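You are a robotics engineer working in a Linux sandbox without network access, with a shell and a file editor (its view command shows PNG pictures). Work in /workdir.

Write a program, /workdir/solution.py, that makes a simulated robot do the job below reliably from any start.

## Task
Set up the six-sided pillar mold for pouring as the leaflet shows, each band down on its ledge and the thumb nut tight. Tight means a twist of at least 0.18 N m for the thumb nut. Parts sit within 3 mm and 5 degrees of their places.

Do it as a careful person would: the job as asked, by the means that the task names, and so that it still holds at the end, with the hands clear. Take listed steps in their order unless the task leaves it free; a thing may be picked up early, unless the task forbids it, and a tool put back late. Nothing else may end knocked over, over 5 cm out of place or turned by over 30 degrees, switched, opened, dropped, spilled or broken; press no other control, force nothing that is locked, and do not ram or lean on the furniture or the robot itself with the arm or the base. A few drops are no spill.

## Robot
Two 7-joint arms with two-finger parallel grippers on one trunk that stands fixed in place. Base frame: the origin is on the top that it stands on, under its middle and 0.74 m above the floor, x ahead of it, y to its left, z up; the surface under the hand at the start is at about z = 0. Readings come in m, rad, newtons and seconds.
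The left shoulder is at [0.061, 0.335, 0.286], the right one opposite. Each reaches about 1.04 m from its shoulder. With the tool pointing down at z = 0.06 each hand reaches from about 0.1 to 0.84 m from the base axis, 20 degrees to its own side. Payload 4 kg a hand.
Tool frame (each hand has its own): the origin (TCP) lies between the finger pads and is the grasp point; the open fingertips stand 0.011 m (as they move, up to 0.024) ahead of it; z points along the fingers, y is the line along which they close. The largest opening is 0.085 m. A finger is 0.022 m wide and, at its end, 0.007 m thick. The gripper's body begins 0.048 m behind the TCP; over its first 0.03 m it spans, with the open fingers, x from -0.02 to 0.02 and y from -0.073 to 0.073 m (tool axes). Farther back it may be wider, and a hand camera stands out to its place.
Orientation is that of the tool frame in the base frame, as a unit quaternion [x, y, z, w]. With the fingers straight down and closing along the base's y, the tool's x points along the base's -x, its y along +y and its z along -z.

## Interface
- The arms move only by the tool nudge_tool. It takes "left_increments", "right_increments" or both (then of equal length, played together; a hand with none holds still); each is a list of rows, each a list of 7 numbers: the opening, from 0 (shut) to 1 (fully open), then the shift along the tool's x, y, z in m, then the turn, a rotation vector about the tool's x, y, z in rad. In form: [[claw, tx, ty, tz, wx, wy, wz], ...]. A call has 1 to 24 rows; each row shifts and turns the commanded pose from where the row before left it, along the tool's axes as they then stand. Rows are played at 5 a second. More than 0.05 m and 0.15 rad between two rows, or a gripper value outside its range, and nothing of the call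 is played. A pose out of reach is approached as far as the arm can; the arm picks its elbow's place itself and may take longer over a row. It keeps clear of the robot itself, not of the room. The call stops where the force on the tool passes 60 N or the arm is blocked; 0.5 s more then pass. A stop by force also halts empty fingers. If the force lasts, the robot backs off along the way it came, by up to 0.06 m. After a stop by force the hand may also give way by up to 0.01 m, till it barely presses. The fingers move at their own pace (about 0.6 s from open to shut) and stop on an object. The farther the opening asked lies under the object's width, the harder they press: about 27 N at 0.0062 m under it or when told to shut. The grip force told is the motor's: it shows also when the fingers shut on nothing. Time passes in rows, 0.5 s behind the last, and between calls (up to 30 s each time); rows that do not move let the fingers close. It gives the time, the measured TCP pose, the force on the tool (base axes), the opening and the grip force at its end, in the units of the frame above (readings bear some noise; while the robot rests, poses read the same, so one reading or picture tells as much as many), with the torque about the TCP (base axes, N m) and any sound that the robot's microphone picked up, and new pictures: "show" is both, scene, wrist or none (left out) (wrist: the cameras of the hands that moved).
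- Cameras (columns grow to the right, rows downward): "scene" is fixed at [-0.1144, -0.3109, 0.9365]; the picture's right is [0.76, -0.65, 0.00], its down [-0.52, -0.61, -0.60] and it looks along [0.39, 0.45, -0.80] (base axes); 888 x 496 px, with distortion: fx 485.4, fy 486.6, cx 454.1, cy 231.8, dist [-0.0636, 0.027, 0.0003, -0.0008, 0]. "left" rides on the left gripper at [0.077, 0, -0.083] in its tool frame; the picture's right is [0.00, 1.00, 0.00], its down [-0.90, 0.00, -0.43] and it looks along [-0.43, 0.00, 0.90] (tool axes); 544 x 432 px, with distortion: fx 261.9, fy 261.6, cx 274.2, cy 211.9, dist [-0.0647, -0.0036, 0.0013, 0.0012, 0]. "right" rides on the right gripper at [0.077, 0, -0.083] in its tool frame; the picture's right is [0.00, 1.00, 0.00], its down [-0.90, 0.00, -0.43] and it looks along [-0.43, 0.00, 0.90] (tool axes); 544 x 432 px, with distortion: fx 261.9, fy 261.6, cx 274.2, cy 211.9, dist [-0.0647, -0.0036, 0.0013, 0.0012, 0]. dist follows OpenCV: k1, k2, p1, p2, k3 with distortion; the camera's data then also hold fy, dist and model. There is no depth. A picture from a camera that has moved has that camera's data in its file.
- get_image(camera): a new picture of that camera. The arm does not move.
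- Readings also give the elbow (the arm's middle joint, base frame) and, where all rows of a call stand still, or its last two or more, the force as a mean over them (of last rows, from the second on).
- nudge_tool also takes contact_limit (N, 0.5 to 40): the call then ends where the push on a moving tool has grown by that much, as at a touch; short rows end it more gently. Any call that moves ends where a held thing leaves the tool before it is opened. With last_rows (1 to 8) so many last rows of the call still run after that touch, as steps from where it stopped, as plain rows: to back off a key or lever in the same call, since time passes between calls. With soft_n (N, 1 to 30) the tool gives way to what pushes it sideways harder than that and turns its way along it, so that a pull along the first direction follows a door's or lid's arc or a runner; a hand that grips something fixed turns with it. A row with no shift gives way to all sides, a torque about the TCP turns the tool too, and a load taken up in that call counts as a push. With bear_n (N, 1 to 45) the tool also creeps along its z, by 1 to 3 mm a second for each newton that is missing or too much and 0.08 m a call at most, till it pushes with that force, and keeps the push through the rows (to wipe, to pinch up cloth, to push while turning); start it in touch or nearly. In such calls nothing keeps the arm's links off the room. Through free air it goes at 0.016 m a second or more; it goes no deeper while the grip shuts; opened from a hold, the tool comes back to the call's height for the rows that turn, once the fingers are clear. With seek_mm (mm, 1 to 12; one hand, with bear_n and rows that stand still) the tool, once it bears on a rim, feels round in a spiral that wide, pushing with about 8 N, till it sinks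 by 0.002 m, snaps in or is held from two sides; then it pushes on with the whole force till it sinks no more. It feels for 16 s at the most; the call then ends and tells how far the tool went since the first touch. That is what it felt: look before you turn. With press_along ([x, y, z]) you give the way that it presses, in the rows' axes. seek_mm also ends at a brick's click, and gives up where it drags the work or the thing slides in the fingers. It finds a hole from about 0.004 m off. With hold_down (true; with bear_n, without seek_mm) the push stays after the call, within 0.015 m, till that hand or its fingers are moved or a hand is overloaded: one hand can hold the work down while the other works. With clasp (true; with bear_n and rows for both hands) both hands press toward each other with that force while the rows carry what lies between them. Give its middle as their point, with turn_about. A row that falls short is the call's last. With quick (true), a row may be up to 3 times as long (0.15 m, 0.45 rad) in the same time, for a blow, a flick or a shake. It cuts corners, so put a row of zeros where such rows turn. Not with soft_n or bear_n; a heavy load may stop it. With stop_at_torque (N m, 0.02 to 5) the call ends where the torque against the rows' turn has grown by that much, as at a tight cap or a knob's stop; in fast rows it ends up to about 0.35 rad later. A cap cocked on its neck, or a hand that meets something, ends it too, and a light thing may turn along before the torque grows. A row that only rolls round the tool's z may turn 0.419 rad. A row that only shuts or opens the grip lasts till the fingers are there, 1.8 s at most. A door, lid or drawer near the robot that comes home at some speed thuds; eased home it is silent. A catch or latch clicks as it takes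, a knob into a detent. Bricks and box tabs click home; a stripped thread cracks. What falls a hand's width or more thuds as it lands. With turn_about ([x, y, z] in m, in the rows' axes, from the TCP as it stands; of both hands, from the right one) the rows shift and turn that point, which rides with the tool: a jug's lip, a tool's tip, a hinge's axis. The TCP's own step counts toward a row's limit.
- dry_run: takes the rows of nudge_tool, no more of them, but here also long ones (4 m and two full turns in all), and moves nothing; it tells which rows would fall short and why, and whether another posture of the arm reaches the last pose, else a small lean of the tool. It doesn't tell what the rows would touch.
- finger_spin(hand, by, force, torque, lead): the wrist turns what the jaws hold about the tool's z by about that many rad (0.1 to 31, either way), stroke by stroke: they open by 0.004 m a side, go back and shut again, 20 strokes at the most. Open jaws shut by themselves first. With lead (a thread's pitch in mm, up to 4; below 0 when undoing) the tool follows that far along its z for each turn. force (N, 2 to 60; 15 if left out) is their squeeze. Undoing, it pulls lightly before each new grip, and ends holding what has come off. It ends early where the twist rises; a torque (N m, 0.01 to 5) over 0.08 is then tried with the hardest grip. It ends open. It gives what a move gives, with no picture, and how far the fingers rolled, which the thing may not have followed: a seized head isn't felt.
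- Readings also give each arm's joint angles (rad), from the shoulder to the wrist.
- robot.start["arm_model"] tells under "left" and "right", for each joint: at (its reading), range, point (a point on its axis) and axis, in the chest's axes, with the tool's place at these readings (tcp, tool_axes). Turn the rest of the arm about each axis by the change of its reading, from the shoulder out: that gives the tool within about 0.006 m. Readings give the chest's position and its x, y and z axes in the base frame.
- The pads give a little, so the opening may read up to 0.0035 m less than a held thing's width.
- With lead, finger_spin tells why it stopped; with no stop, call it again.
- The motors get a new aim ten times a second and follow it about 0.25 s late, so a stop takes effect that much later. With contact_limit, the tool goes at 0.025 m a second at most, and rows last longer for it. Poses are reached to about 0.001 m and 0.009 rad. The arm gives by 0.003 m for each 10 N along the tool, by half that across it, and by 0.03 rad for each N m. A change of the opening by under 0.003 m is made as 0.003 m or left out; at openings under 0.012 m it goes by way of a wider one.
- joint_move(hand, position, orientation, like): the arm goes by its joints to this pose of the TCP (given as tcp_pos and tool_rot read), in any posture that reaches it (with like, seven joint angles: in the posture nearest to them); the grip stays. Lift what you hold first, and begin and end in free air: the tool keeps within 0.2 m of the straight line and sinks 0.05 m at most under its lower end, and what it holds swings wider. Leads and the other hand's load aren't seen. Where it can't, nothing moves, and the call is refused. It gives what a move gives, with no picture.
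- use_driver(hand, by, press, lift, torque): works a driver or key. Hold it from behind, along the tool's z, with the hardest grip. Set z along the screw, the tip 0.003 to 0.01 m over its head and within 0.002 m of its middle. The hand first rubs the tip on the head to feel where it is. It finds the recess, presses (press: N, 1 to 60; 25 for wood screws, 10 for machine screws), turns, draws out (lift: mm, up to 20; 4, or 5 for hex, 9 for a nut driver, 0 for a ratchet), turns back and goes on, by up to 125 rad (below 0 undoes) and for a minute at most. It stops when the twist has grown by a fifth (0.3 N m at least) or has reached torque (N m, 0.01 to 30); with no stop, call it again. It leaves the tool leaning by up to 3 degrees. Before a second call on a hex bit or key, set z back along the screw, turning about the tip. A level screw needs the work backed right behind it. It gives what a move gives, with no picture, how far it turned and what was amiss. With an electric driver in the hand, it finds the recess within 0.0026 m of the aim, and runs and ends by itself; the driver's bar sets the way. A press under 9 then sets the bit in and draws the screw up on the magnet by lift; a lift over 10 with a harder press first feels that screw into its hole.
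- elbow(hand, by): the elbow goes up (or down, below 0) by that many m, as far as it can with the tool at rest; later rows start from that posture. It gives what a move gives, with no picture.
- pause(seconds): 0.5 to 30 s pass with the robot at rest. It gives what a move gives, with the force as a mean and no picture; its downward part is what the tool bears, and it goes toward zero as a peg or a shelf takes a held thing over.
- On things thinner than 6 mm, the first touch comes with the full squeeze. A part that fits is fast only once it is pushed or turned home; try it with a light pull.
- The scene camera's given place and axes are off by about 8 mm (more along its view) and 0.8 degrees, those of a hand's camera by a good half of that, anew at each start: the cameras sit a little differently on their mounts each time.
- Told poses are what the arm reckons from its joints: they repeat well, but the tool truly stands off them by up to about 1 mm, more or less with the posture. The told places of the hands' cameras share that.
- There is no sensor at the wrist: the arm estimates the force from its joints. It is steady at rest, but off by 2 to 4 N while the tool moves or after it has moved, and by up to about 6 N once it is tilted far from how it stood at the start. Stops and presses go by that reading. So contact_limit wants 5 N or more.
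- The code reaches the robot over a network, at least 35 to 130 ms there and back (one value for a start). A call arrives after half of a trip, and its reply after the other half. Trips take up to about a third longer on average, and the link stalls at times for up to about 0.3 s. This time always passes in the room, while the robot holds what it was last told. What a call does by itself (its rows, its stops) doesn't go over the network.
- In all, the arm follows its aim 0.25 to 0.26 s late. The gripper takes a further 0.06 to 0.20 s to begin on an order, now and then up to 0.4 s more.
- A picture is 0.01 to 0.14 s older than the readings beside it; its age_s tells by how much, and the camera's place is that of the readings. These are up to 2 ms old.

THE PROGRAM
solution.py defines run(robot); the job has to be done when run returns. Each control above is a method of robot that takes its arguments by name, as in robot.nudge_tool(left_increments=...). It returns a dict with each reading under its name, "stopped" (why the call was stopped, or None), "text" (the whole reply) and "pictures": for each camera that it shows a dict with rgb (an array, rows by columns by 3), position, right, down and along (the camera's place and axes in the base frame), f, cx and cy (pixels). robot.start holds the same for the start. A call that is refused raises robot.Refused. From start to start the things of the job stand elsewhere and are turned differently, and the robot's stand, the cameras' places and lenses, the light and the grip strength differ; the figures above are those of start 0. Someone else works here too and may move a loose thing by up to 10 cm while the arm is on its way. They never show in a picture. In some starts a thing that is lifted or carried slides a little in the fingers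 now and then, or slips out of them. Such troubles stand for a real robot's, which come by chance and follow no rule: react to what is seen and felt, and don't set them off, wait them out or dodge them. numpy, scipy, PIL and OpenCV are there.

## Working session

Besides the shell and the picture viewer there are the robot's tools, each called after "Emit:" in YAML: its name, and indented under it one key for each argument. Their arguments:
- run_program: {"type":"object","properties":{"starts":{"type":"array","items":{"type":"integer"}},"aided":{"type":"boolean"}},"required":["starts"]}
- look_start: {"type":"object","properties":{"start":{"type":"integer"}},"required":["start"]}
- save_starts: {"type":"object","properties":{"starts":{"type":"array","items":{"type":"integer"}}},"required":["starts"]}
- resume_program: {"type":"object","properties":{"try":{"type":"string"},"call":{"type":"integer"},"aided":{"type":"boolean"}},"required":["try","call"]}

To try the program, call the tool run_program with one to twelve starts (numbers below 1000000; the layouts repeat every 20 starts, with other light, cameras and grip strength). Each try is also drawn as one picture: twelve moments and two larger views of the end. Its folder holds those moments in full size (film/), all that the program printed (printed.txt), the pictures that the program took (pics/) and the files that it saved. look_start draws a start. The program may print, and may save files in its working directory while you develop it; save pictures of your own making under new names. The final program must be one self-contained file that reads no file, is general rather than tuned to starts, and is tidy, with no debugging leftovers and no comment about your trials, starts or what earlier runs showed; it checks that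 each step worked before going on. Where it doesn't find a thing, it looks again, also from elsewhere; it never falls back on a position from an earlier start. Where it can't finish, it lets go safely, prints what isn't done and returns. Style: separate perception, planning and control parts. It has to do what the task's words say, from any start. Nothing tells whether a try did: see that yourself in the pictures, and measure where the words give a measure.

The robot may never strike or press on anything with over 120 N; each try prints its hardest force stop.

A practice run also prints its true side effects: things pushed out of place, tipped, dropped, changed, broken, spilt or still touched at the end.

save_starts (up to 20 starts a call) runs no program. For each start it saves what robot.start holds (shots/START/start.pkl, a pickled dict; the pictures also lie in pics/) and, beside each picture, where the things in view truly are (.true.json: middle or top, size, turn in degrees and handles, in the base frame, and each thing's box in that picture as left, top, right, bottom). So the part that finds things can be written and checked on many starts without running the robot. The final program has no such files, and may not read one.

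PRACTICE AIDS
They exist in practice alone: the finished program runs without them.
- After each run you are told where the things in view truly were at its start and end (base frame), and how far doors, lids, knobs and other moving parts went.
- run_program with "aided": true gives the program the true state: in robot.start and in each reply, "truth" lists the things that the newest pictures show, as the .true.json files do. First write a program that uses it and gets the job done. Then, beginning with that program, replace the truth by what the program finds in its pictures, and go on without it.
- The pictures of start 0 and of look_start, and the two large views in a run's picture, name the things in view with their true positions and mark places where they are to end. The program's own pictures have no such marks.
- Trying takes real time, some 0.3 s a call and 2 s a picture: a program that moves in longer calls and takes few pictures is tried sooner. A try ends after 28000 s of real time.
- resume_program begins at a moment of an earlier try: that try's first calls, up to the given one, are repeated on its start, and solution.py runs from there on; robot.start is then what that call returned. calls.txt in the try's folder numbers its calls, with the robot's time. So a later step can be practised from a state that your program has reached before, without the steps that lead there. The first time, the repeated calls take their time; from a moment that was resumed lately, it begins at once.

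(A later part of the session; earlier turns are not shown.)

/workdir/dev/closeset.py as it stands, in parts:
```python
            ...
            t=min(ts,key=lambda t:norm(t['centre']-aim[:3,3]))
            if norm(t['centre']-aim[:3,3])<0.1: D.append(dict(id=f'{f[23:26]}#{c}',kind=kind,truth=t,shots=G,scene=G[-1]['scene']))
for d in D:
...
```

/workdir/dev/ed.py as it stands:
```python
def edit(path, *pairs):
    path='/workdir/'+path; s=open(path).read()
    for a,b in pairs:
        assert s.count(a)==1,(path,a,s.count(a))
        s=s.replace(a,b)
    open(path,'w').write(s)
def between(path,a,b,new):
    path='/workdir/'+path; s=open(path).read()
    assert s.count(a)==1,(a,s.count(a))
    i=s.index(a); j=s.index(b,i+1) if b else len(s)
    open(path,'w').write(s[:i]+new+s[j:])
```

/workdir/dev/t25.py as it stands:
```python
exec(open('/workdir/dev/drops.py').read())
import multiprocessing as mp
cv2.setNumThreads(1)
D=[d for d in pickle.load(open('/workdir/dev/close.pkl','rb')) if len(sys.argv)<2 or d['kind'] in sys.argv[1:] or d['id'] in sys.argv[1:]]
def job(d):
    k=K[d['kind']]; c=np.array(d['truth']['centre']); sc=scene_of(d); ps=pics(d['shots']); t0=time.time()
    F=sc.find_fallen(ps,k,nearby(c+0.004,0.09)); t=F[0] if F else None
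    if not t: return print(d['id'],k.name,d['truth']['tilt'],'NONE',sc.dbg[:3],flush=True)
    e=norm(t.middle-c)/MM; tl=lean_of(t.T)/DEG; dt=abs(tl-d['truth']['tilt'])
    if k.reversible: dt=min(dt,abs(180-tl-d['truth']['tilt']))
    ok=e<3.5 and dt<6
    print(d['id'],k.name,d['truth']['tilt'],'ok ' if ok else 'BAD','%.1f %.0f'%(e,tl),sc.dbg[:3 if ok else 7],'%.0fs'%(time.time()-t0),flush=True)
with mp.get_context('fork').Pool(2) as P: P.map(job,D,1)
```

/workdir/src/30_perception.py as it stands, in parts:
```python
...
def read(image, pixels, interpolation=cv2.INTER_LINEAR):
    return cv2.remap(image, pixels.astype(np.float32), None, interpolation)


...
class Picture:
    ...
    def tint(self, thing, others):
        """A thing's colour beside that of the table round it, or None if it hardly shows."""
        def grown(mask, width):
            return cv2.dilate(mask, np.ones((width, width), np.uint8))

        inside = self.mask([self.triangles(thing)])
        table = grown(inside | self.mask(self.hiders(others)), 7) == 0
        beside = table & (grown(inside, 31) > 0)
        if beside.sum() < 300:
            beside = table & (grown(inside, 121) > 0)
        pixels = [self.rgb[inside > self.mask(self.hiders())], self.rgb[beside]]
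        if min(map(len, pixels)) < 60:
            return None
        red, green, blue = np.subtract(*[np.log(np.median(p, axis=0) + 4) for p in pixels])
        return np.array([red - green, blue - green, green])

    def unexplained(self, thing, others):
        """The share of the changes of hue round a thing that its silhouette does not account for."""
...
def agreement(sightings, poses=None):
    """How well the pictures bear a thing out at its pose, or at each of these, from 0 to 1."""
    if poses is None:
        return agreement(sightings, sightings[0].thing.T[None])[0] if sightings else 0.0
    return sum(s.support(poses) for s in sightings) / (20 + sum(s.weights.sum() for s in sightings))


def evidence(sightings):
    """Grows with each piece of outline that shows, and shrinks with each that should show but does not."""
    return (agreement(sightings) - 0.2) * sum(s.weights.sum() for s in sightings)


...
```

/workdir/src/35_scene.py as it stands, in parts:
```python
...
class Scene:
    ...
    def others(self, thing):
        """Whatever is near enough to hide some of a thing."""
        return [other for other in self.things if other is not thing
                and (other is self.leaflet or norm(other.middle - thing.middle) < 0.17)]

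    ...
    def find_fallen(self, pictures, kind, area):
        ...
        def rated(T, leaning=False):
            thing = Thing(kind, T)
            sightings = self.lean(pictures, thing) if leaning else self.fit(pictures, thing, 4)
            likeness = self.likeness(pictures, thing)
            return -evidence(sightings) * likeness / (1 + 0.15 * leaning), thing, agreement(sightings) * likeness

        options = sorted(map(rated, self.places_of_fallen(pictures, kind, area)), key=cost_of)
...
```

```bash
cd /workdir; export OMP_NUM_THREADS=1; python - <<'EOF'
exec(open('/workdir/dev/ed.py').read())
edit('dev/closeset.py', ("scene=G[-1]['scene']))", "scene=[(n,T) for n,T,h in G[0]['scene'] if not h and T is not aim]))"))
edit('src/35_scene.py',
("""            return -evidence(sightings) * likeness / (1 + 0.15 * leaning), thing, agreement(sightings) * likeness
""","""            blur = 0.1 + np.mean([picture.unexplained(thing, self.others(thing)) for picture in pictures])
            return -evidence(sightings) * likeness / blur / (1 + 0.15 * leaning), thing, agreement(sightings) * likeness
"""))
edit('src/30_perception.py', ("< 30:\n            return None\n        light", "< 30:\n            return 1.0\n        light"))
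EOF
python dev/closeset.py 035 036; python dev/t25.py "thumb nut"
```

```text
Counter({'mold half': 36, 'thumb nut': 16, 'seal': 11, 'centering cap': 10, 'wick pin': 9, 'narrow band': 9, 'wide band': 7})
206.3 thumb nut 0 ok  0.2 0 ['0:484/0.78/0.15', '176:234/0.51/0.15', '51:176/0.48/0.20'] 3s
207.4 thumb nut 0 ok  2.5 0 ['0:125/0.56/0.52', '180:0/0.00/1.00', '51:0/0.00/1.00'] 3s
208.2 thumb nut 180 ok  0.1 180 ['179:214/0.61/0.30', '1:84/0.49/0.49', '51:78/0.45/0.47'] 2s
209.0 thumb nut 0 ok  0.8 0 ['0:450/0.85/0.21', '177:237/0.56/0.20', '51:163/0.53/0.29'] 3s
211.4 thumb nut 48 ok  0.5 51 ['51:335/0.64/0.14', '0:260/0.61/0.23', '6:243/0.63/0.22'] 2s
210.4 thumb nut 180 ok  1.1 180 ['179:244/0.67/0.32', '0:85/0.46/0.55', '89:31/0.31/0.55'] 4s
212.3 thumb nut 0 ok  0.5 0 ['0:469/0.80/0.17', '175:256/0.55/0.17', '51:182/0.53/0.26'] 2s
213.1 thumb nut 90 ok  0.1 90 ['90:82/0.39/0.32', '0:81/0.39/0.38', '51:26/0.28/0.53'] 4s
219#455 thumb nut 180 ok  1.1 180 ['180:389/0.73/0.29', '51:111/0.46/0.49', '0:108/0.44/0.53'] 3s
219#573 thumb nut 90 ok  1.8 90 ['90:311/0.64/0.23', '16:149/0.50/0.37', '18:147/0.50/0.37'] 3s
219#694 thumb nut 90 ok  1.6 90 ['89:301/0.61/0.23', '91:256/0.62/0.23', '25:153/0.51/0.35'] 3s
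224#685 thumb nut 90 ok  0.2 90 ['89:332/0.66/0.23', '91:293/0.68/0.23', '0:166/0.48/0.36'] 3s
220#456 thumb nut 180 ok  0.6 180 ['179:333/0.68/0.30', '51:76/0.42/0.60', '0:55/0.34/0.61'] 3s
224#716 thumb nut 180 ok  0.5 180 ['179:249/0.59/0.35', '0:95/0.41/0.52', '16:70/0.40/0.57'] 3s
224#780 thumb nut 90 ok  0.3 90 ['90:254/0.59/0.28', '25:128/0.48/0.41', '0:112/0.40/0.40'] 3s
224#871 thumb nut 180 ok  0.2 180 ['179:381/0.71/0.29', '0:105/0.44/0.55', '51:77/0.38/0.52'] 3s
```

```bash
cd /workdir; ls; cat dev/cfg.py; cat mk.sh; wc -l src/*.py; ls runs 2>/dev/null | tail -30
```

```text
dev
mk.sh
pics
runs
shots
solution.py
src
src_v1
start0
tab.py
view
_DROPS = {0: 0.2, 1: 0.25, 2: 0.2, 3: 0.2, 4: 0.25, 5: 0.25, 6: 0.5, 7: 0.5}; _UNTIL = 9; _SEED = 0
#!/bin/sh
cd /workdir; cat src/*.py > solution.py; [ "$1" = final ] || cat dev/cfg.py dev/tail.py >> solution.py; python -m pyflakes solution.py 2>/dev/null; python -c "import ast;ast.parse(open('solution.py').read())"; wc -l solution.py
    18 src/00_head.py
   244 src/10_geom.py
   234 src/20_models.py
   367 src/30_perception.py
   272 src/35_scene.py
   443 src/40_planning.py
   602 src/50_control.py
  2180 total
025_start203
026_start202
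027_start202
028_start202
029_start202
030_start202
031_start202
032_start202
033_start204
033_start205
034_start206
034_start207
034_start208
034_start209
034_start210
034_start211
034_start212
034_start213
035_start214
035_start215
035_start216
035_start217
036_start218
036_start219
036_start220
036_start221
036_start222
036_start223
036_start224
036_start225
```

```bash
cd /workdir; cat src/00_head.py src/10_geom.py src/20_models.py
```

```text
"""Assembles the six-sided pillar mold as its leaflet shows.

Order: wick pin into the foot, seal over the pin, both halves, wide band, narrow band,
centering cap, thumb nut. Sections: geometry, models, perception, planning, control.
Lengths are in metres, poses are 4x4 matrices in the base frame unless named otherwise.
"""
import copy
import itertools
from contextlib import contextmanager, suppress
from dataclasses import dataclass, field, replace
from functools import cached_property, lru_cache

import cv2
import numpy as np
from scipy import ndimage
from scipy.spatial import ConvexHull
from scipy.spatial.transform import Rotation

# ======================================================================================
# Geometry
# ======================================================================================

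UP = np.array([0.0, 0.0, 1.0])
SIXTH = np.pi / 3
MM = 0.001
DEG = np.pi / 180
FINGERS_DOWN = np.diag([1.0, -1.0, -1.0, 1.0])


def norm(v):
    return np.linalg.norm(v, axis=-1)


def dot(a, b):
    return np.sum(a * b, axis=-1)


def unit(v):
    return v / np.maximum(norm(v), 1e-12)[..., None]


def cost_of(option):
    return option[0]


def wrap(angle, period=2 * np.pi):
    return (angle + period / 2) % period - period / 2


def pose(position=(0, 0, 0), rotvec=(0, 0, 0)):
    T = np.eye(4)
    T[:3, :3] = cv2.Rodrigues(np.asarray(rotvec, float))[0]
    T[:3, 3] = position
    return T


def placed(position, axes):
    return pose(position, Rotation.from_matrix(np.transpose(axes)).as_rotvec())


def shift(x=0.0, y=0.0, z=0.0):
    return pose((x, y, z))


def turn(yaw):
    return pose(rotvec=(0, 0, yaw))


def tool_pose(position, yaw, tilt=0.0, roll=0.0):
    """Yaw is the camera's side of the hand; tilt leans the hand to that side."""
    return pose(position) @ turn(yaw) @ pose(rotvec=(roll, 0, 0)) @ pose(rotvec=(0, tilt, 0)) @ FINGERS_DOWN


def tool_angles(T):
    """The (yaw, tilt, roll) of tool_pose."""
    yaw, roll, tilt = Rotation.from_matrix((T @ FINGERS_DOWN)[:3, :3]).as_euler("ZXY")
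    return np.array([yaw, tilt, roll])


def inverse(T):
    inv = np.eye(4)
    inv[:3, :3] = T[:3, :3].T
    inv[:3, 3] = -T[:3, :3].T @ T[:3, 3]
    return inv


def apply(T, points):
    """Moves points by a pose, or by each of a stack of poses."""
    return np.asarray(points) @ np.swapaxes(T[..., :3, :3], -1, -2) + (T[:, None, :3, 3] if T.ndim == 3 else T[:3, 3])


def rotvec_of(R):
    return Rotation.from_matrix(R[:3, :3]).as_rotvec()


def yaw_of(T):
    return np.arctan2(T[1, 0] - T[0, 1], T[0, 0] + T[1, 1])


def lean_of(T):
    return np.arccos(np.clip(T[2, 2], -1, 1))


def quarter_turns(T):
    """How far a part is from standing upright."""
    return round(lean_of(T) / (np.pi / 2))


def gap(A, B):
    """Distance and angle between two poses."""
    return norm(A[:3, 3] - B[:3, 3]), norm(rotvec_of(A[:3, :3].T @ B[:3, :3]))


def blend(A, B, t):
    T = A @ pose(rotvec=t * rotvec_of(A[:3, :3].T @ B[:3, :3]))
    T[:3, 3] = (1 - t) * A[:3, 3] + t * B[:3, 3]
    return T


def line(A, B, step=0.04, turn_step=0.13):
    """Evenly spaced poses from just after A up to B."""
    distance, angle = gap(A, B)
    count = max(1, int(np.ceil(max(distance / step, angle / turn_step))))
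    return [blend(A, B, (i + 1) / count) for i in range(count)]


class Solid:
    """A faceted shape: triangles that hide things, and edges that show in pictures.

    An edge is a row of (start, end, normal of one face, normal of the other). Sharp edges
    show whenever one of their faces does; smooth ones only as outline.
    """

    def __init__(self, triangles=(), edges=(), smooth=()):
        self.triangles = np.reshape(triangles, (-1, 3, 3))
        self.edges = np.reshape(edges, (-1, 4, 3))
        self.smooth = np.asarray(smooth, bool)

    @property
    def middle(self):
        return (self.triangles.min(axis=(0, 1)) + self.triangles.max(axis=(0, 1))) / 2

    @property
    def size(self):
        return norm(np.ptp(self.triangles, axis=(0, 1)))

    @cached_property
    def corners(self):
        points = self.triangles.reshape(-1, 3)
        return points[ConvexHull(points).vertices]

    def __add__(self, other):
        return Solid(np.concatenate([self.triangles, other.triangles]),
                     np.concatenate([self.edges, other.edges]),
                     np.concatenate([self.smooth, other.smooth]))

    def moved(self, T):
        edges = np.concatenate([apply(T, self.edges[:, :2]), self.edges[:, 2:] @ T[:3, :3].T], 1)
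        return Solid(apply(T, self.triangles), edges, self.smooth)

    def sample(self, spacing):
        """Points along the edges, and the edge of each."""
        counts = np.ceil(norm(self.edges[:, 1] - self.edges[:, 0]) / spacing).astype(int)
        index = np.repeat(np.arange(len(counts)), counts)
        along = (np.arange(len(index)) - (np.cumsum(counts) - counts)[index] + 0.5) / counts[index]
        start, end = self.edges[index, 0], self.edges[index, 1]
        return start + along[:, None] * (end - start), index

    def lying(self, down):
        """The pose, over the origin, in which it lies on the face of its hull that looks about this way."""
        faces = ConvexHull(self.corners).equations
        depths = -(faces[:, :3] @ self.middle + faces[:, 3])
        face = np.argmax(faces[:, :3] @ down / depths)
        normal = faces[face, :3]
        axis = np.cross(normal, -UP) if abs(normal[2]) < 0.999 else np.array([1.0, 0.0, 0.0])
        return pose((0, 0, depths[face]), unit(axis) * np.arccos(np.clip(-normal[2], -1, 1))) @ shift(*-self.middle)

    def plain(self):
        """The same shape as a mere occluder."""
        return Solid(self.triangles)


def loft(profile_mm, sides=6, count=None):
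    """Sweeps a closed (apothem, height) profile round z, clockwise seen with the axis at left."""
    profile = np.array(profile_mm, float) * MM
    count = count or sides
    angles = 2 * np.pi / sides * np.arange(count + 1)
    stretch = 1 / np.cos(np.pi / sides) if sides <= 8 else 1.0
    ring = [np.stack([r * stretch * np.cos(angles), r * stretch * np.sin(angles), np.full(count + 1, z)], 1)
            for r, z in profile]

    def normal(i, k):
        dr, dz = profile[(i + 1) % len(profile)] - profile[i % len(profile)]
        a = 2 * np.pi / sides * (k + 0.5)
        return unit([-dz * np.cos(a), -dz * np.sin(a), dr])

    triangles, edges, smooth = [], [], []
    for i, (r, z) in enumerate(profile):
        j = (i + 1) % len(profile)
        if r == 0 and profile[j, 0] == 0:
            continue
        for k in range(count):
            if r > 0:
                triangles.append([ring[i][k], ring[j][k], ring[i][k + 1]])
                edges.append([ring[i][k], ring[i][k + 1], normal(i - 1, k), normal(i, k)])
                smooth.append(False)
            if profile[j, 0] > 0:
                triangles.append([ring[j][k], ring[j][k + 1], ring[i][k + 1]])
        for k in range(count + (count < sides)):
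            faces = [normal(i, k - 1), normal(i, k)]
            if count < sides and k in (0, count):
                faces[k > 0] = np.array([0.0, -1.0, 0.0])
            elif z == profile[j, 1]:
                continue
            edges.append([ring[i][k], ring[j][k], *faces])
            smooth.append(sides > 8)
    return Solid(triangles, edges, smooth)


def slab(low, high):
    """A box between two corners."""
    low, high = np.array(low, float), np.array(high, float)
    cube = loft([(0, 500), (500, 500), (500, -500), (0, -500)], 4).moved(turn(np.pi / 4))
    cube.triangles = cube.triangles * (high - low) + (high + low) / 2
    cube.edges[:, :2] = cube.edges[:, :2] * (high - low) + (high + low) / 2
    return cube


@dataclass
class Block:
    """An obstacle: a rectangle grown by a radius, between two heights along its own z."""

    T: np.ndarray
    half_x: float
    half_y: float
    radius: float
    low: float
    high: float

    def moved(self, T):
        return Block(T @ self.T, self.half_x, self.half_y, self.radius, self.low, self.high)

    def distance(self, points):
        local = (points - self.T[:3, 3]) @ self.T[:3, :3]
        x, y = np.abs(local[..., 0]) - self.half_x, np.abs(local[..., 1]) - self.half_y
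        side = np.hypot(np.maximum(x, 0), np.maximum(y, 0)) + np.minimum(np.maximum(x, y), 0) - self.radius
        end = np.maximum(self.low - local[..., 2], local[..., 2] - self.high)
        return np.hypot(np.maximum(side, 0), np.maximum(end, 0)) + np.minimum(np.maximum(side, end), 0)


def post(radius, high, low=0.0, x=0.0, y=0.0):
    return Block(shift(x, y), 0.0, 0.0, radius, low, high)


def rod(start, end, radius):
    """A block round the line between two points."""
    line = np.asarray(end) - start
    length = norm(line)
    aim = unit(np.cross(UP, line)) * np.arccos(line[2] / length)
    return Block(pose(start, aim), 0.0, 0.0, radius, -radius, length + radius)


# ======================================================================================
# Models of the parts and of the robot
# ======================================================================================


OPEN = 0.085
SIDE = np.array([0.0, 1.0, 0.0])
FAINT = 0.25    # a share of an outline that is more than bare table ever shows


@dataclass(eq=False)
class Hold:
    """Where the pads take a part, in its frame. Only a true hold is exact enough for putting it in."""

    point: np.ndarray
    closing: np.ndarray
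    width: float
    true: bool = True
    squeeze: float = OPEN   # how far under the width the fingers are sent

    @property
    def grip_opening(self):
        return max(0.0, self.width - self.squeeze)

    @property
    def least_opening(self):
        """The fingers are empty if they read less."""
        return max(0.4 * self.width, self.width - 0.009, self.grip_opening + 0.0007)

    @property
    def let_go_opening(self):
        return min(OPEN, 1.2 * self.width + 0.01)


@dataclass(eq=False)
class Kind:
    """A kind of thing. Its frame lies under its axis; a corner of its hexagon points along x."""

    name: str
    solid: Solid
    blocks: list
    tints: list                 # colours beside the table's: log of red/green, blue/green, brightness
    clarity: float              # the share of its outline that has to show in a picture
    period: float = SIXTH       # the turn about z that leaves it looking the same
    downs: tuple = (SIDE, UP)   # what may face the table once it has fallen
    reversible: bool = False    # whether it is the same either way up
    mistakes: tuple = ()        # turns about z that leave much of its outline where it was
    holds: list = field(default_factory=list)
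    most_tilt: float = 25 * DEG     # of the hand that puts it in
    seat: float = 0.0           # height of its underside in the finished mold,
    entry: float = 0.0          # where it first meets the mold,
    release: float = 0.0        # and where the hand lets go of it
    push: float = 12.0          # the force at which lowering it ends
    slack: float = 0.005        # how far over the release height that may be
    tolerance: float = 0.0025   # how far over its seat the cameras may then see it

    @cached_property
    def rests(self):
        """The ways in which it stays on a table, upright first."""
        return [np.eye(4)] + [self.solid.lying(down) for down in self.downs]

    @property
    def twins(self):
        """The turns that leave it looking the same."""
        return [turn(yaw) for yaw in np.arange(0, 6.2, self.period or SIXTH / 2)]


def level(angle):
    return np.array([np.cos(angle), np.sin(angle), 0.0])


def across_flats(height, width, count=3):
    return [Hold(height * UP, level(SIXTH / 2 + np.pi / count * k), width) for k in range(count)]


def across_corners(height, width, count=3):
    return [Hold(height * UP, level(SIXTH * k), width / np.cos(SIXTH / 2), true=False) for k in range(count)]


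def on_wall(side, along=0.0):
    """The hold near the top of a half's middle wall (side 0) or of a side wall."""
    normal = level(np.pi / 2 + side * SIXTH)
    return Hold(0.0224 * normal + along * np.cross(UP, normal) + 0.101 * UP, normal, 0.003, true=not side)


def across_seam(height, width):
    """The hold on both edges of a half."""
    return Hold(np.array([0.0, 0.003, height]), level(0.0), width, true=False)


def band(outer):
    inner = outer - 3.2
    return loft([(inner, 14.5), (inner + 0.8, 16), (outer, 16), (outer, 0), (inner + 0.8, 0), (inner, 1.5)])


METAL = [(-0.07, 0.15, 0.15), (0.0, -0.03, -0.30)]     # as it mirrors the ceiling, and the table
LEAFLET_SLOPE = pose((0, -0.0965, 0.0), (np.arctan2(0.265, 0.193), 0, 0))

LEAFLET = Kind(
    "leaflet", slab((-0.21, 0, -0.001), (0.21, 0.327, 0.001)).moved(LEAFLET_SLOPE),
    [Block(LEAFLET_SLOPE @ shift(0, 0.164), 0.213, 0.166, 0.0, -0.06, 0.004),
     Block(shift(0, 0.03), 0.21, 0.07, 0.0, 0.0, 0.05),
     Block(shift(0, 0.63), 2.0, 0.5, 0.0, 0.0, 0.14),
     Block(shift(0, 0.75), 2.0, 0.5, 0.0, 0.0, 0.36)],
    tints=[(-0.06, 0.15, 0.28)], clarity=0.15, period=2 * np.pi)
FOOT = Kind(
    "foot", loft([(0, 14), (24.4, 14), (24.4, 26), (26.3, 30), (31.2, 30), (31.2, 13), (62, 13), (62, 0), (0, 0)]),
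    [post(0.072, 0.014), post(0.036, 0.030)],
    tints=[(-0.20, 0.23, -0.30)], clarity=0.30)
PIN = Kind(
    "wick pin",
    loft([(0, 3), (23.7, 3), (23.7, 0), (0, 0)]) + loft([(0, 128), (1.5, 128), (2.5, 126), (2.5, 3), (0, 3)], 24),
    [post(0.0274, 0.003), post(0.003, 0.128)],
    tints=METAL, clarity=0.30, downs=(SIDE,),
    holds=across_flats(0.090, 0.005, 6)
    + [replace(hold, true=False) for height in (0.050, 0.110) for hold in across_flats(height, 0.005, 6)],
    seat=0.014, entry=0.030, release=0.014)
SEAL = Kind(
    "seal",
    loft([(0, 24), (20.7, 24), (20.7, 3), (23.8, 3), (23.8, 0), (0, 0)]) + loft([(0, 24), (2.8, 24), (2.8, 0), (0, 0)], 24),
    [post(0.0274, 0.003), post(0.0238, 0.024)],
    tints=[(0.62, -0.06, -0.52)], clarity=0.38,
    holds=[replace(hold, squeeze=0.0052) for hold in across_flats(0.014, 0.0412) + across_corners(0.0145, 0.0412)],
    seat=0.017, entry=0.142, release=0.133, push=25.0)
HALF = Kind(
    "mold half",
    loft([(21.1, 110), (22.9, 110), (24.1, 106.7), (24.1, 76), (26.3, 76), (26.3, 22), (29, 22), (29, 14), (24.1, 14),
          (24.1, 0), (21.1, 0)], 6, 3),
    [Block(turn(k * SIXTH) @ shift(0, 0.0224 + grow), 0.0138, 0.0015 + grow, 0.0, 0.0, top)
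     for k in (-1, 0, 1) for grow, top in ((0.0, 0.110), (0.0023, 0.022))],
    tints=METAL, clarity=FAINT, period=2 * np.pi, mistakes=(SIXTH, -SIXTH),
    downs=(SIDE, -SIDE, level(SIXTH / 2), level(np.pi - SIXTH / 2), UP),
    holds=[on_wall(0), on_wall(1, 0.004), on_wall(-1, -0.004), across_seam(0.095, 0.0552), across_seam(0.062, 0.0598)],
    most_tilt=4 * DEG, seat=0.020, entry=0.041, release=0.020, slack=0.0045, tolerance=0.0045)
WIDE_BAND = Kind(
    "wide band", band(29.85), [post(0.034, 0.016)],
    tints=[(-0.36, 0.55, -0.62)], clarity=0.42, downs=(SIDE,), reversible=True,
    holds=across_flats(0.0095, 0.059) + across_corners(0.008, 0.059),
    seat=0.042, entry=0.130, release=0.080)
NARROW_BAND = Kind(
    "narrow band", band(27.9), [post(0.032, 0.016)],
    tints=[(0.46, -0.62, -0.51)], clarity=0.42, downs=(SIDE,), reversible=True,
    holds=across_flats(0.0095, 0.0552) + across_corners(0.008, 0.0552),
    seat=0.096, entry=0.130, release=0.096)
CAP = Kind(
    "centering cap",
    loft([(19.1, 15), (28.3, 15), (28.3, 0), (25.8, 0), (24.5, 10.3), (19.1, 10.3)])
    + loft([(2.9, 15), (8.6, 15), (8.6, 6), (2.9, 6)], 24),
    [post(0.0324, 0.015)],
    tints=[(-0.05, 0.14, -0.74)], clarity=0.30,
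    holds=across_flats(0.009, 0.056) + across_corners(0.0075, 0.056),
    seat=0.1195, entry=0.142, release=0.1195)
NUT = Kind(
    "thumb nut", loft([(0, 20), (13, 20), (14, 19), (14, 8.6), (7, 8.6), (7, 0), (2.6, 0), (2.6, 12), (0, 12)], 24),
    [post(0.014, 0.020)],
    tints=[(0.12, -0.52, -0.05), (0.19, -0.75, -0.35)], clarity=0.40, period=0.0, downs=(SIDE, SIDE - UP, UP),
    holds=across_flats(0.0135, 0.028, 6),
    most_tilt=4 * DEG, seat=0.135, entry=0.142, release=0.140, slack=0.0015)

ORDER = [PIN, SEAL, HALF, HALF, WIDE_BAND, NARROW_BAND, CAP, NUT]


@dataclass(eq=False)
class Thing:
    kind: Kind
    T: np.ndarray
    hold: Hold = None       # if it is held; T is then in the frame of the tool,
    origin: object = None   # and this is the same part where it lay before

    @property
    def held(self):
        return self.hold is not None

    @property
    def clarity(self):
        """The share of its outline that has to show."""
        return self.kind.clarity if lean_of(self.T) < DEG else FAINT

    @property
    def middle(self):
        return apply(self.T, self.kind.solid.middle)

    @property
    def top(self):
        return apply(self.T, self.kind.solid.triangles)[..., 2].max()

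    @property
    def blocks(self):
        return [block.moved(self.T) for block in self.kind.blocks]


PAD_HALF_WIDTH = 0.011
PAD_DEPTH = 0.008       # a hold's point lies this far behind the fingertips
CAMERA_MOUNT = pose((0.077, 0, -0.083), (0, -np.arctan2(0.43, 0.9028), 0)) @ turn(np.pi / 2)
MAST = [post(0.050, 0.10), Block(shift(-0.03), 0.102, 0.027, 0.0, 0.085, 0.13),
        Block(shift(-0.08), 0.08, 0.0, 0.022, 0.1, 1.0)]


def fingertip(opening):
    """How far the fingertips stand ahead of the TCP; they swing forward as they close."""
    return np.sqrt(0.0571 ** 2 - (opening / 2 - 0.0049) ** 2) - 0.032


def hand_solid(opening):
    """What of the hand may hide things from its own camera, in the tool frame."""
    y, tip = opening / 2, fingertip(opening)
    link = np.arctan2(y + 0.0077 - 0.0132, tip - 0.0445 + 0.0775)
    finger = (slab((-0.012, y - 0.0005, tip - 0.040), (0.012, y + 0.009, tip + 0.001))
              + slab((-0.014, y + 0.004, tip - 0.040), (0.014, y + 0.016, tip - 0.010))
              + slab((-0.015, y + 0.004, tip - 0.060), (0.015, y + 0.034, tip - 0.036))
              + slab((-0.021, -0.009, 0), (0.021, 0.009, 0.066)).moved(pose((0, 0.0132, -0.0775), (-link, 0, 0)))
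              + slab((-0.015, y + 0.02, -0.10), (0.015, 0.074, tip - 0.058)))
    return (finger + finger.moved(turn(np.pi)) + slab((-0.023, -0.04, -0.10), (0.023, 0.04, -0.048))).plain()


@lru_cache(64)
def hand_balls(opening):
    """Balls (x, y, z, radius) that fill the pads, and those that fill the rest of the hand."""
    y, tip = opening / 2, fingertip(opening)
    pad = [(x, y + 0.004, tip - back, 0.004) for x in (-0.0075, 0, 0.0075) for back in (0.0035, 0.010, 0.018)]
    links = [(x, y + 0.007, tip - back, 0.007) for x in (-0.006, 0.006) for back in (0.020, 0.032)]
    elbow = np.array([y + 0.023, tip - 0.050])
    for t in (0, 0.33, 0.67, 1):
        links.append((0, *((1 - t) * elbow + t * np.array([0.058, -0.080])), 0.013))
        knuckle = (1 - t) * np.array([y + 0.0077, tip - 0.0445]) + t * np.array([0.0132, -0.0775])
        links += [(x, *knuckle, 0.007) for x in (-0.013, 0.013)]
    body = [(x, y, -0.057, 0.009) for x in (-0.011, 0, 0.011) for y in (-0.012, 0, 0.012)]
    body += [(0, 0, -0.092, 0.037), (0, 0, -0.12, 0.042), (0.082, 0, -0.095, 0.030), (0.052, 0, -0.11, 0.022)]
    body += [(-0.058, y, -0.17, 0.024) for y in (-0.026, 0, 0.026)]
    body += [(0, 0, -back, 0.049) for back in (0.16, 0.2, 0.24, 0.28)]
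    mirror = np.array([1, -1, 1, 1])
    return np.concatenate([pad, pad * mirror]), np.concatenate([links, links * mirror, body])
```

```bash
cd /workdir; cat src/30_perception.py
```

```text
# ======================================================================================
# Perception
# ======================================================================================

OPPONENT = np.array([[1, 1, 1], [1, -1, 0], [1, 1, -2]], np.float32).T
SAMPLE_PX = 3.0


def gradients(channels):
    soft = cv2.GaussianBlur(channels, (0, 0), 0.7)
    return cv2.Sobel(soft, -1, 1, 0) / 8, cv2.Sobel(soft, -1, 0, 1) / 8


def edge_field(channels):
    """For each pixel, the doubled angle of its edge as a vector that saturates at length 1."""
    gx, gy = gradients(channels)
    total = np.ones((1, 3), np.float32)
    xx, xy, yy = (cv2.transform(product, total) for product in (gx * gx, gx * gy, gy * gy))
    return cv2.merge([xx - yy, 2 * xy]) / (xx + yy + 30)[..., None]


def doubled(tangent):
    """The vector that edge_field holds on a clear edge along this direction."""
    x, y = np.moveaxis(unit(tangent), -1, 0)
    return np.stack([y * y - x * x, -2 * x * y], -1)


def read(image, pixels, interpolation=cv2.INTER_LINEAR):
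    return cv2.remap(image, pixels.astype(np.float32), None, interpolation)


def hidden(points, triangles):
    """Which points lie behind a triangle, seen from the origin."""
    a, b, c = np.moveaxis(triangles, 1, 0)
    normal = np.cross(b - a, c - a)
    facing = dot(normal, a) < 0
    a, b, c, normal = a[facing], b[facing], c[facing], normal[facing]
    within = np.all([points @ np.cross(p, q).T <= 0 for p, q in ((a, b), (b, c), (c, a))], axis=0)
    depth = dot(normal, a) / np.minimum(points @ normal.T, -1e-18)
    return np.any(within & (depth < 1 - 0.4 * MM / norm(points)[:, None]), axis=1)


def showing(solid, points, index, hiders=()):
    """Which edge points of a solid show from the origin."""
    facing = dot(solid.edges[index, 2:], points[:, None]) < 0
    shows = np.where(solid.smooth[index], facing[:, 0] != facing[:, 1], facing.any(axis=1))
    shows[shows] = ~hidden(points[shows], np.concatenate([solid.triangles, *hiders]))
    return shows


@dataclass(eq=False)
class Mount:
    """Where a camera truly sits on its hand."""

    T: np.ndarray = field(default_factory=CAMERA_MOUNT.copy)


class Picture:
    """A picture of a hand's camera. T is the tool's pose when it was taken."""

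    def __init__(self, data, tool, mount, opening, load=None):
        self.T = self.told = tool
        self.mount, self.hand, self.load = mount, hand_solid(opening), load
        self.focal = np.array([data["f"], data.get("fy", data["f"])])
        self.centre = np.array([data["cx"], data["cy"]])
        self.distortion = data.get("dist", np.zeros(5))
        self.rgb = data["rgb"].astype(np.float32)
        self.size = np.array(self.rgb.shape[1::-1])
        channels = self.rgb @ OPPONENT
        grain = np.median(np.hypot(*gradients(channels))[:self.size[1] // 2], axis=(0, 1))
        self.channels = channels / np.maximum(grain, 0.2)
        self.edges = edge_field(self.channels)
        self.known = np.zeros(self.rgb.shape[:2], np.uint8)     # where edges are wiped out

    def without(self, things):
        """The same picture with the edges of these things wiped out."""
        bare = copy.copy(self)
        bare.known = self.mask(self.hiders(thing for thing in things if thing.kind is LEAFLET))
        for s in (Sighting(self, thing, things) for thing in things):
            for x, y in np.round(s.pixels(s.frame())[0]).astype(int):
                cv2.circle(bare.known, (x, y), 2, 1, -1)
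        bare.edges = self.edges * (1 - bare.known[..., None])
        return bare

    def blurred(self, width):
        """The same picture with edges that are felt from farther off."""
        soft = copy.copy(self)
        soft.edges = cv2.GaussianBlur(self.edges, (0, 0), width)
        return soft

    def to_camera(self, held=False):
        """From the base frame, or for a held thing from the tool frame, to the camera's."""
        return inverse(self.mount.T if held else self.T @ self.mount.T)

    def project(self, points):
        k1, k2, p1, p2 = self.distortion[:4]
        depth = np.maximum(points[..., 2], 1e-4)
        x, y = np.clip(points[..., 0] / depth, -4, 4), np.clip(points[..., 1] / depth, -4, 4)
        r2 = np.minimum(x * x + y * y, 3.0)
        radial = 1 + k1 * r2 + k2 * r2 * r2
        return np.stack([x * radial + 2 * p1 * x * y + p2 * (r2 + 2 * x * x),
                         y * radial + p1 * (r2 + 2 * y * y) + 2 * p2 * x * y], -1) * self.focal + self.centre

    def frames(self, pixels):
        return np.all((pixels > 4) & (pixels < self.size - 5), axis=-1)

    def triangles(self, thing):
        return apply(self.to_camera(thing.held) @ thing.T, thing.kind.solid.triangles)

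    def hiders(self, things=(), but=None):
        """The triangles of things, of the hand and of its load, in the camera's frame."""
        shapes = [self.triangles(thing) for thing in [*things, self.load] if thing not in (None, but)]
        return shapes + [apply(self.to_camera(True), self.hand.triangles)]

    def mask(self, shapes):
        mask = np.zeros(self.rgb.shape[:2], np.uint8)
        triangles = np.concatenate(shapes)
        for corners in self.project(triangles[triangles[..., 2].max(axis=1) > 0.02]):
            cv2.fillConvexPoly(mask, np.round(corners * 16).astype(np.int32), 1, shift=4)
        return mask

    def paleness(self):
        """For each pixel, 1 where it is clearly less yellow than the table and -1 where it is not."""
        light, _, yellow = cv2.split(cv2.blur(self.rgb, (3, 3)) @ OPPONENT)
        yellow /= light + 12
        return np.clip((np.percentile(yellow[:self.size[1] // 2], 70) - yellow - 0.07) / 0.03, -1, 1).astype(np.float32)

    def tint(self, thing, others):
        """A thing's colour beside that of the table round it, or None if it hardly shows."""
        def grown(mask, width):
            return cv2.dilate(mask, np.ones((width, width), np.uint8))

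        inside = self.mask([self.triangles(thing)])
        table = grown(inside | self.mask(self.hiders(others)), 7) == 0
        beside = table & (grown(inside, 31) > 0)
        if beside.sum() < 300:
            beside = table & (grown(inside, 121) > 0)
        pixels = [self.rgb[inside > self.mask(self.hiders())], self.rgb[beside]]
        if min(map(len, pixels)) < 60:
            return None
        red, green, blue = np.subtract(*[np.log(np.median(p, axis=0) + 4) for p in pixels])
        return np.array([red - green, blue - green, green])

    def unexplained(self, thing, others):
        """The share of the changes of hue round a thing that its silhouette does not account for."""
        middle = apply(self.to_camera(), thing.middle)
        window = np.zeros(self.known.shape, np.uint8)
        radius = int(0.6 * thing.kind.solid.size * self.focal[0] / max(middle[2], 0.05))
        cv2.circle(window, tuple(self.project(middle).astype(int)), radius, 1, -1)
        window = window > self.mask(self.hiders(others))
        inside = self.mask([self.triangles(thing)])[window] > 0
        if min(inside.sum(), (~inside).sum()) < 30:
            return 1.0
        light = np.log(self.rgb[window] + 4)
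        hue = light[:, ::2] - light[:, 1:2]
        return sum(part.mean() * hue[part].var(axis=0).sum() for part in (inside, ~inside)) / hue.var(axis=0).sum()


class Sighting:
    """The edges of one thing that one picture should show."""

    def __init__(self, picture, thing, others=()):
        self.picture, self.thing = picture, thing
        solid, C = thing.kind.solid, self.frame()
        spacing = SAMPLE_PX * max(norm(apply(C, solid.middle)), 0.08) / picture.focal[0]
        points, index = solid.sample(spacing)
        framed = picture.frames(picture.project(apply(C, points)))
        points, index = points[framed], index[framed]
        shows = showing(solid.moved(C), apply(C, points), index, picture.hiders(others, thing))
        lines = solid.edges[index[shows], 1] - solid.edges[index[shows], 0]
        self.points, self.steps = points[shows], lines / np.ceil(norm(lines) / spacing)[:, None]
        self.weights = np.minimum(norm(self.pixels(C)[1]) / SAMPLE_PX, 1)

    def frame(self):
        return self.picture.to_camera(self.thing.held) @ self.thing.T

    def pixels(self, frames):
        """Where the points fall in the picture, and which way their edges run."""
        at = self.picture.project(apply(frames, self.points))
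        return at, self.picture.project(apply(frames, self.points + self.steps)) - at

    def support(self, poses):
        """For each pose of the thing, how much of its outline falls on edges of the picture."""
        at, tangent = self.pixels(self.picture.to_camera(self.thing.held) @ poses)
        return dot(read(self.picture.edges, at), doubled(tangent)) @ self.weights

    def match(self, radius):
        """Normals, distances along them to the nearest clear edges, and the trust in each."""
        at, tangent = self.pixels(self.frame())
        along = unit(tangent)
        normal = along[:, ::-1] * (-1, 1)
        reach = np.arange(-radius - 1, radius + 1.01, 0.5)
        rays = at[:, None] + reach[:, None] * normal[:, None]
        profile = np.mean([read(self.picture.channels, rays + aside * along[:, None], cv2.INTER_CUBIC)
                           for aside in (-1.5, -0.5, 0.5, 1.5)], axis=0)
        slope = norm(profile[:, 2:] - profile[:, :-2])
        before, here, after = slope[:, :-2], slope[:, 1:-1], slope[:, 2:]
        merit = (here > before) * (here >= after) * np.sqrt(here) * np.exp(-1.4 * (reach[2:-2] / radius) ** 2)
        best = np.arange(len(at)), merit.argmax(axis=1)
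        before, here, after = before[best], here[best], after[best]
        miss = reach[2:-2][best[1]] + 0.25 * (before - after) / np.minimum(before - 2 * here + after, -1e-6)
        trust = (merit[best] > 0) * here ** 2 / (here ** 2 + 100) * self.weights
        return normal, np.where(trust > 0, miss, 0), trust


def sight(pictures, thing, others=()):
    return [s for s in (Sighting(picture, thing, others) for picture in pictures) if s.weights.sum() > 8]


def agreement(sightings, poses=None):
    """How well the pictures bear a thing out at its pose, or at each of these, from 0 to 1."""
    if poses is None:
        return agreement(sightings, sightings[0].thing.T[None])[0] if sightings else 0.0
    return sum(s.support(poses) for s in sightings) / (20 + sum(s.weights.sum() for s in sightings))


def evidence(sightings):
    """Grows with each piece of outline that shows, and shrinks with each that should show but does not."""
    return (agreement(sightings) - 0.2) * sum(s.weights.sum() for s in sightings)


class Freedom:
    """Lets a fit shift and turn its owner's pose about a pivot, by about the spread (mm, degrees)."""

    def __init__(self, owner, spread, pivot=None, prior=None):
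        self.owner = owner
        self.spread = np.maximum(spread, 1e-3) * np.repeat([MM, DEG], 3)
        self.prior = owner.T if prior is None else prior
        self.pivot = shift(*self.prior[:3, 3]) if pivot is None else pivot

    def offset(self):
        D = inverse(self.pivot) @ self.owner.T @ inverse(self.prior) @ self.pivot
        return np.concatenate([D[:3, 3], rotvec_of(D)])

    def posed(self, offsets):
        D = np.tile(np.eye(4), (len(offsets), 1, 1))
        D[:, :3, :3], D[:, :3, 3] = Rotation.from_rotvec(offsets[:, 3:]).as_matrix(), offsets[:, :3]
        return self.pivot @ D @ (inverse(self.pivot) @ self.prior)

    def sweep(self, sightings, steps, counts):
        """Moves the owner to the best pose on a grid of offsets."""
        if sightings:
            axes = [step * np.arange(-count, count + 1) for step, count in zip(steps, counts)]
            grid = np.array(list(itertools.product(*axes))) * np.repeat([MM, DEG], 3)
            poses = self.posed(self.offset() + grid)
            scores = np.concatenate([agreement(sightings, poses[i:i + 1000]) for i in range(0, len(poses), 1000)])
            self.owner.T = poses[np.argmax(scores)]

    def climb(self, sightings, draws):
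        """Moves the owner to the best of many poses, scattered by the spread, that are not sunk into the table."""
        if sightings:
            poses = self.posed(self.offset() + np.pad(draws, ((1, 0), (0, 0))) * self.spread)
            poses[:, 2, 3] -= np.minimum(apply(poses, self.owner.kind.solid.corners)[..., 2].min(axis=1), 0)
            self.owner.T = poses[np.argmax(agreement(sightings, poses))]


def wobble(picture):
    """The freedom of a picture's pose, which the arm knows only so well."""
    return Freedom(picture, (0.5, 0.5, 0.4, 0.08, 0.08, 0.08), picture.told, picture.told)


def refine(sightings, freedoms, radii=(2.5, 2, 1.5, 1.5)):
    """Moves the free poses until the outlines lie on the pictures' edges (Gauss-Newton)."""
    slots = {id(freedom.owner): i for i, freedom in enumerate(freedoms)}
    stiffness = 1 / np.concatenate([freedom.spread for freedom in freedoms]) ** 2
    for radius in radii:
        offsets = np.concatenate([freedom.offset() for freedom in freedoms])
        H, pull = np.diag(stiffness), -stiffness * offsets
        for s in sightings:
            picture, held = s.picture, s.thing.held
            normal, miss, trust = s.match(radius)
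            trust = trust / (1 + (miss / (0.35 * radius)) ** 2) ** 2 / 0.6 ** 2
            X = apply(s.frame(), s.points)
            slope = np.stack([dot(picture.project(X + 1e-5 * axis) - picture.project(X), normal) / 1e-5
                              for axis in np.eye(3)], 1)
            links = [(s.thing, held, 1), (picture.mount, True, -1)] + [(picture, False, -1)] * (not held)
            J, columns = [], []
            for owner, on_tool, sign in links:
                if id(owner) in slots:
                    i = slots[id(owner)]
                    F = picture.to_camera(on_tool) @ freedoms[i].pivot @ shift(*offsets[6 * i:6 * i + 3])
                    local = sign * slope @ F[:3, :3]
                    J += [local, np.cross(apply(inverse(F), X), local)]
                    columns += range(6 * i, 6 * i + 6)
            J = np.concatenate(J, 1)
            H[np.ix_(columns, columns)] += J.T @ (J * trust[:, None])
            pull[columns] += J.T @ (trust * miss)
        offsets += np.linalg.solve(H, pull)
        for freedom, offset in zip(freedoms, offsets.reshape(-1, 1, 6)):
            freedom.owner.T = freedom.posed(offset)[0]


class TopView:
    """Several pictures laid over each other on level planes: their edges and their paleness.

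    A level edge of a thing falls on one line in all pictures only on the plane of its height.
    """

    def __init__(self, pictures, area, cell, hiders=()):
        self.pictures, self.cell = pictures, cell
        self.grid = np.stack(np.meshgrid(*[np.arange(low, high, cell) for low, high in zip(*area)]), -1)
        self.layers, self.images = {}, []
        level = np.pad(self.grid, ((0, 0), (0, 0), (0, 1)), constant_values=0.02)
        self.free = np.all([block.distance(level) > 0 for thing in hiders for block in thing.blocks], axis=0)
        for picture in pictures:
            clear = cv2.erode(1 - picture.mask(picture.hiders(hiders)), np.ones((7, 7), np.uint8), borderValue=0)
            clear &= 1 - picture.known
            pixel = (picture.T @ picture.mount.T)[2, 3] / picture.focal[0]
            blur = 0.3 * cell / pixel
            self.images.append((cv2.GaussianBlur(picture.channels, (0, 0), blur),
                                cv2.GaussianBlur(picture.paleness(), (0, 0), blur), clear.astype(np.float32)))

    def layer(self, level):
        if level not in self.layers:
            points = np.pad(self.grid, ((0, 0), (0, 0), (0, 1)), constant_values=2 * self.cell * level)
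            total, count = 0.0, 0.5
            for picture, images in zip(self.pictures, self.images):
                pixels = picture.project(apply(picture.to_camera(), points).astype(np.float32))
                channels, paleness, clear = (read(image, pixels) for image in images)
                seen = (clear[..., None] > 0.99).astype(np.float32)
                total, count = total + seen * cv2.merge([edge_field(channels), paleness]), count + seen
            self.layers[level] = cv2.split(total / count)
        return self.layers[level]

    def peaks(self, points, wanted, period, count):
        """The best places for a pattern: points, and for each yaw what the layers should hold at them."""
        levels = np.round(points[:, 2] / (2 * self.cell)).astype(int)
        radius = int(norm(points[:, :2]).max() / self.cell) + 2
        best, best_yaw = np.full(self.grid.shape[:2], -np.inf), np.zeros(self.grid.shape[:2])
        for yaw in np.linspace(0, period, int(period * radius / 2) + 1, endpoint=False):
            cells = np.round(apply(turn(yaw), points)[:, :2] / self.cell).astype(int) + radius
            score = 0.0
            for level, (channel, values) in itertools.product(set(levels), wanted(yaw).items()):
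                kernel = np.zeros((2 * radius + 1,) * 2, np.float32)
                np.add.at(kernel, tuple(cells[levels == level].T[::-1]), values[levels == level])
                score += cv2.filter2D(self.layer(level)[channel], -1, kernel, borderType=cv2.BORDER_CONSTANT)
            best_yaw[score > best] = yaw
            best = np.maximum(best, score)
        peaks = np.argwhere((best == ndimage.maximum_filter(best, 7)) & (best > 0) & self.free)
        peaks = peaks[np.argsort(-best[tuple(peaks.T)])[:count]]
        return [shift(*self.grid[row, column]) @ turn(best_yaw[row, column]) for row, column in peaks]

    def places_of(self, kind, rest, count):
        """The likeliest poses of a kind that stands or lies on the table as rest says."""
        solid = kind.solid.moved(rest)
        points, index = solid.sample(self.cell)
        lines = unit(solid.edges[index, 1] - solid.edges[index, 0])
        eyes = [turn(a) @ shift(0.18, 0, -0.42) for a in np.arange(8) * np.pi / 4]
        weights = np.mean([showing(solid.moved(E), apply(E, points), index) for E in eyes], axis=0)
        level = (weights > 0) & (np.abs(lines[:, 2]) < 0.3)

        def wanted(yaw):
            return dict(enumerate(doubled(apply(turn(yaw), lines[level])[:, :2]).T * weights[level]))

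        period = kind.period if abs(rest[2, 2]) > 0.99 else 2 * np.pi
        return [T @ rest for T in self.peaks(points[level], wanted, period, count)]

    def places_of_leaflet(self, count):
        """The likeliest poses of a pale slope with bare table before it and beside it."""
        face = np.array(list(itertools.product(np.linspace(-0.2, 0.2, 21), np.linspace(0.01, 0.2, 8), [0])))
        beside = np.array(list(itertools.product((-0.24, -0.22, 0.22, 0.24), np.linspace(0, 0.1, 8), [0])))
        before = np.array(list(itertools.product(np.linspace(-0.2, 0.2, 21), (-0.11, -0.13), [0])))
        points = np.concatenate([apply(LEAFLET_SLOPE, face), apply(LEAFLET_SLOPE, beside), before])
        signs = np.where(np.arange(len(points)) < len(face), 1.0, -2.0)
        return self.peaks(points, lambda yaw: {2: signs}, 2 * np.pi, count)
```

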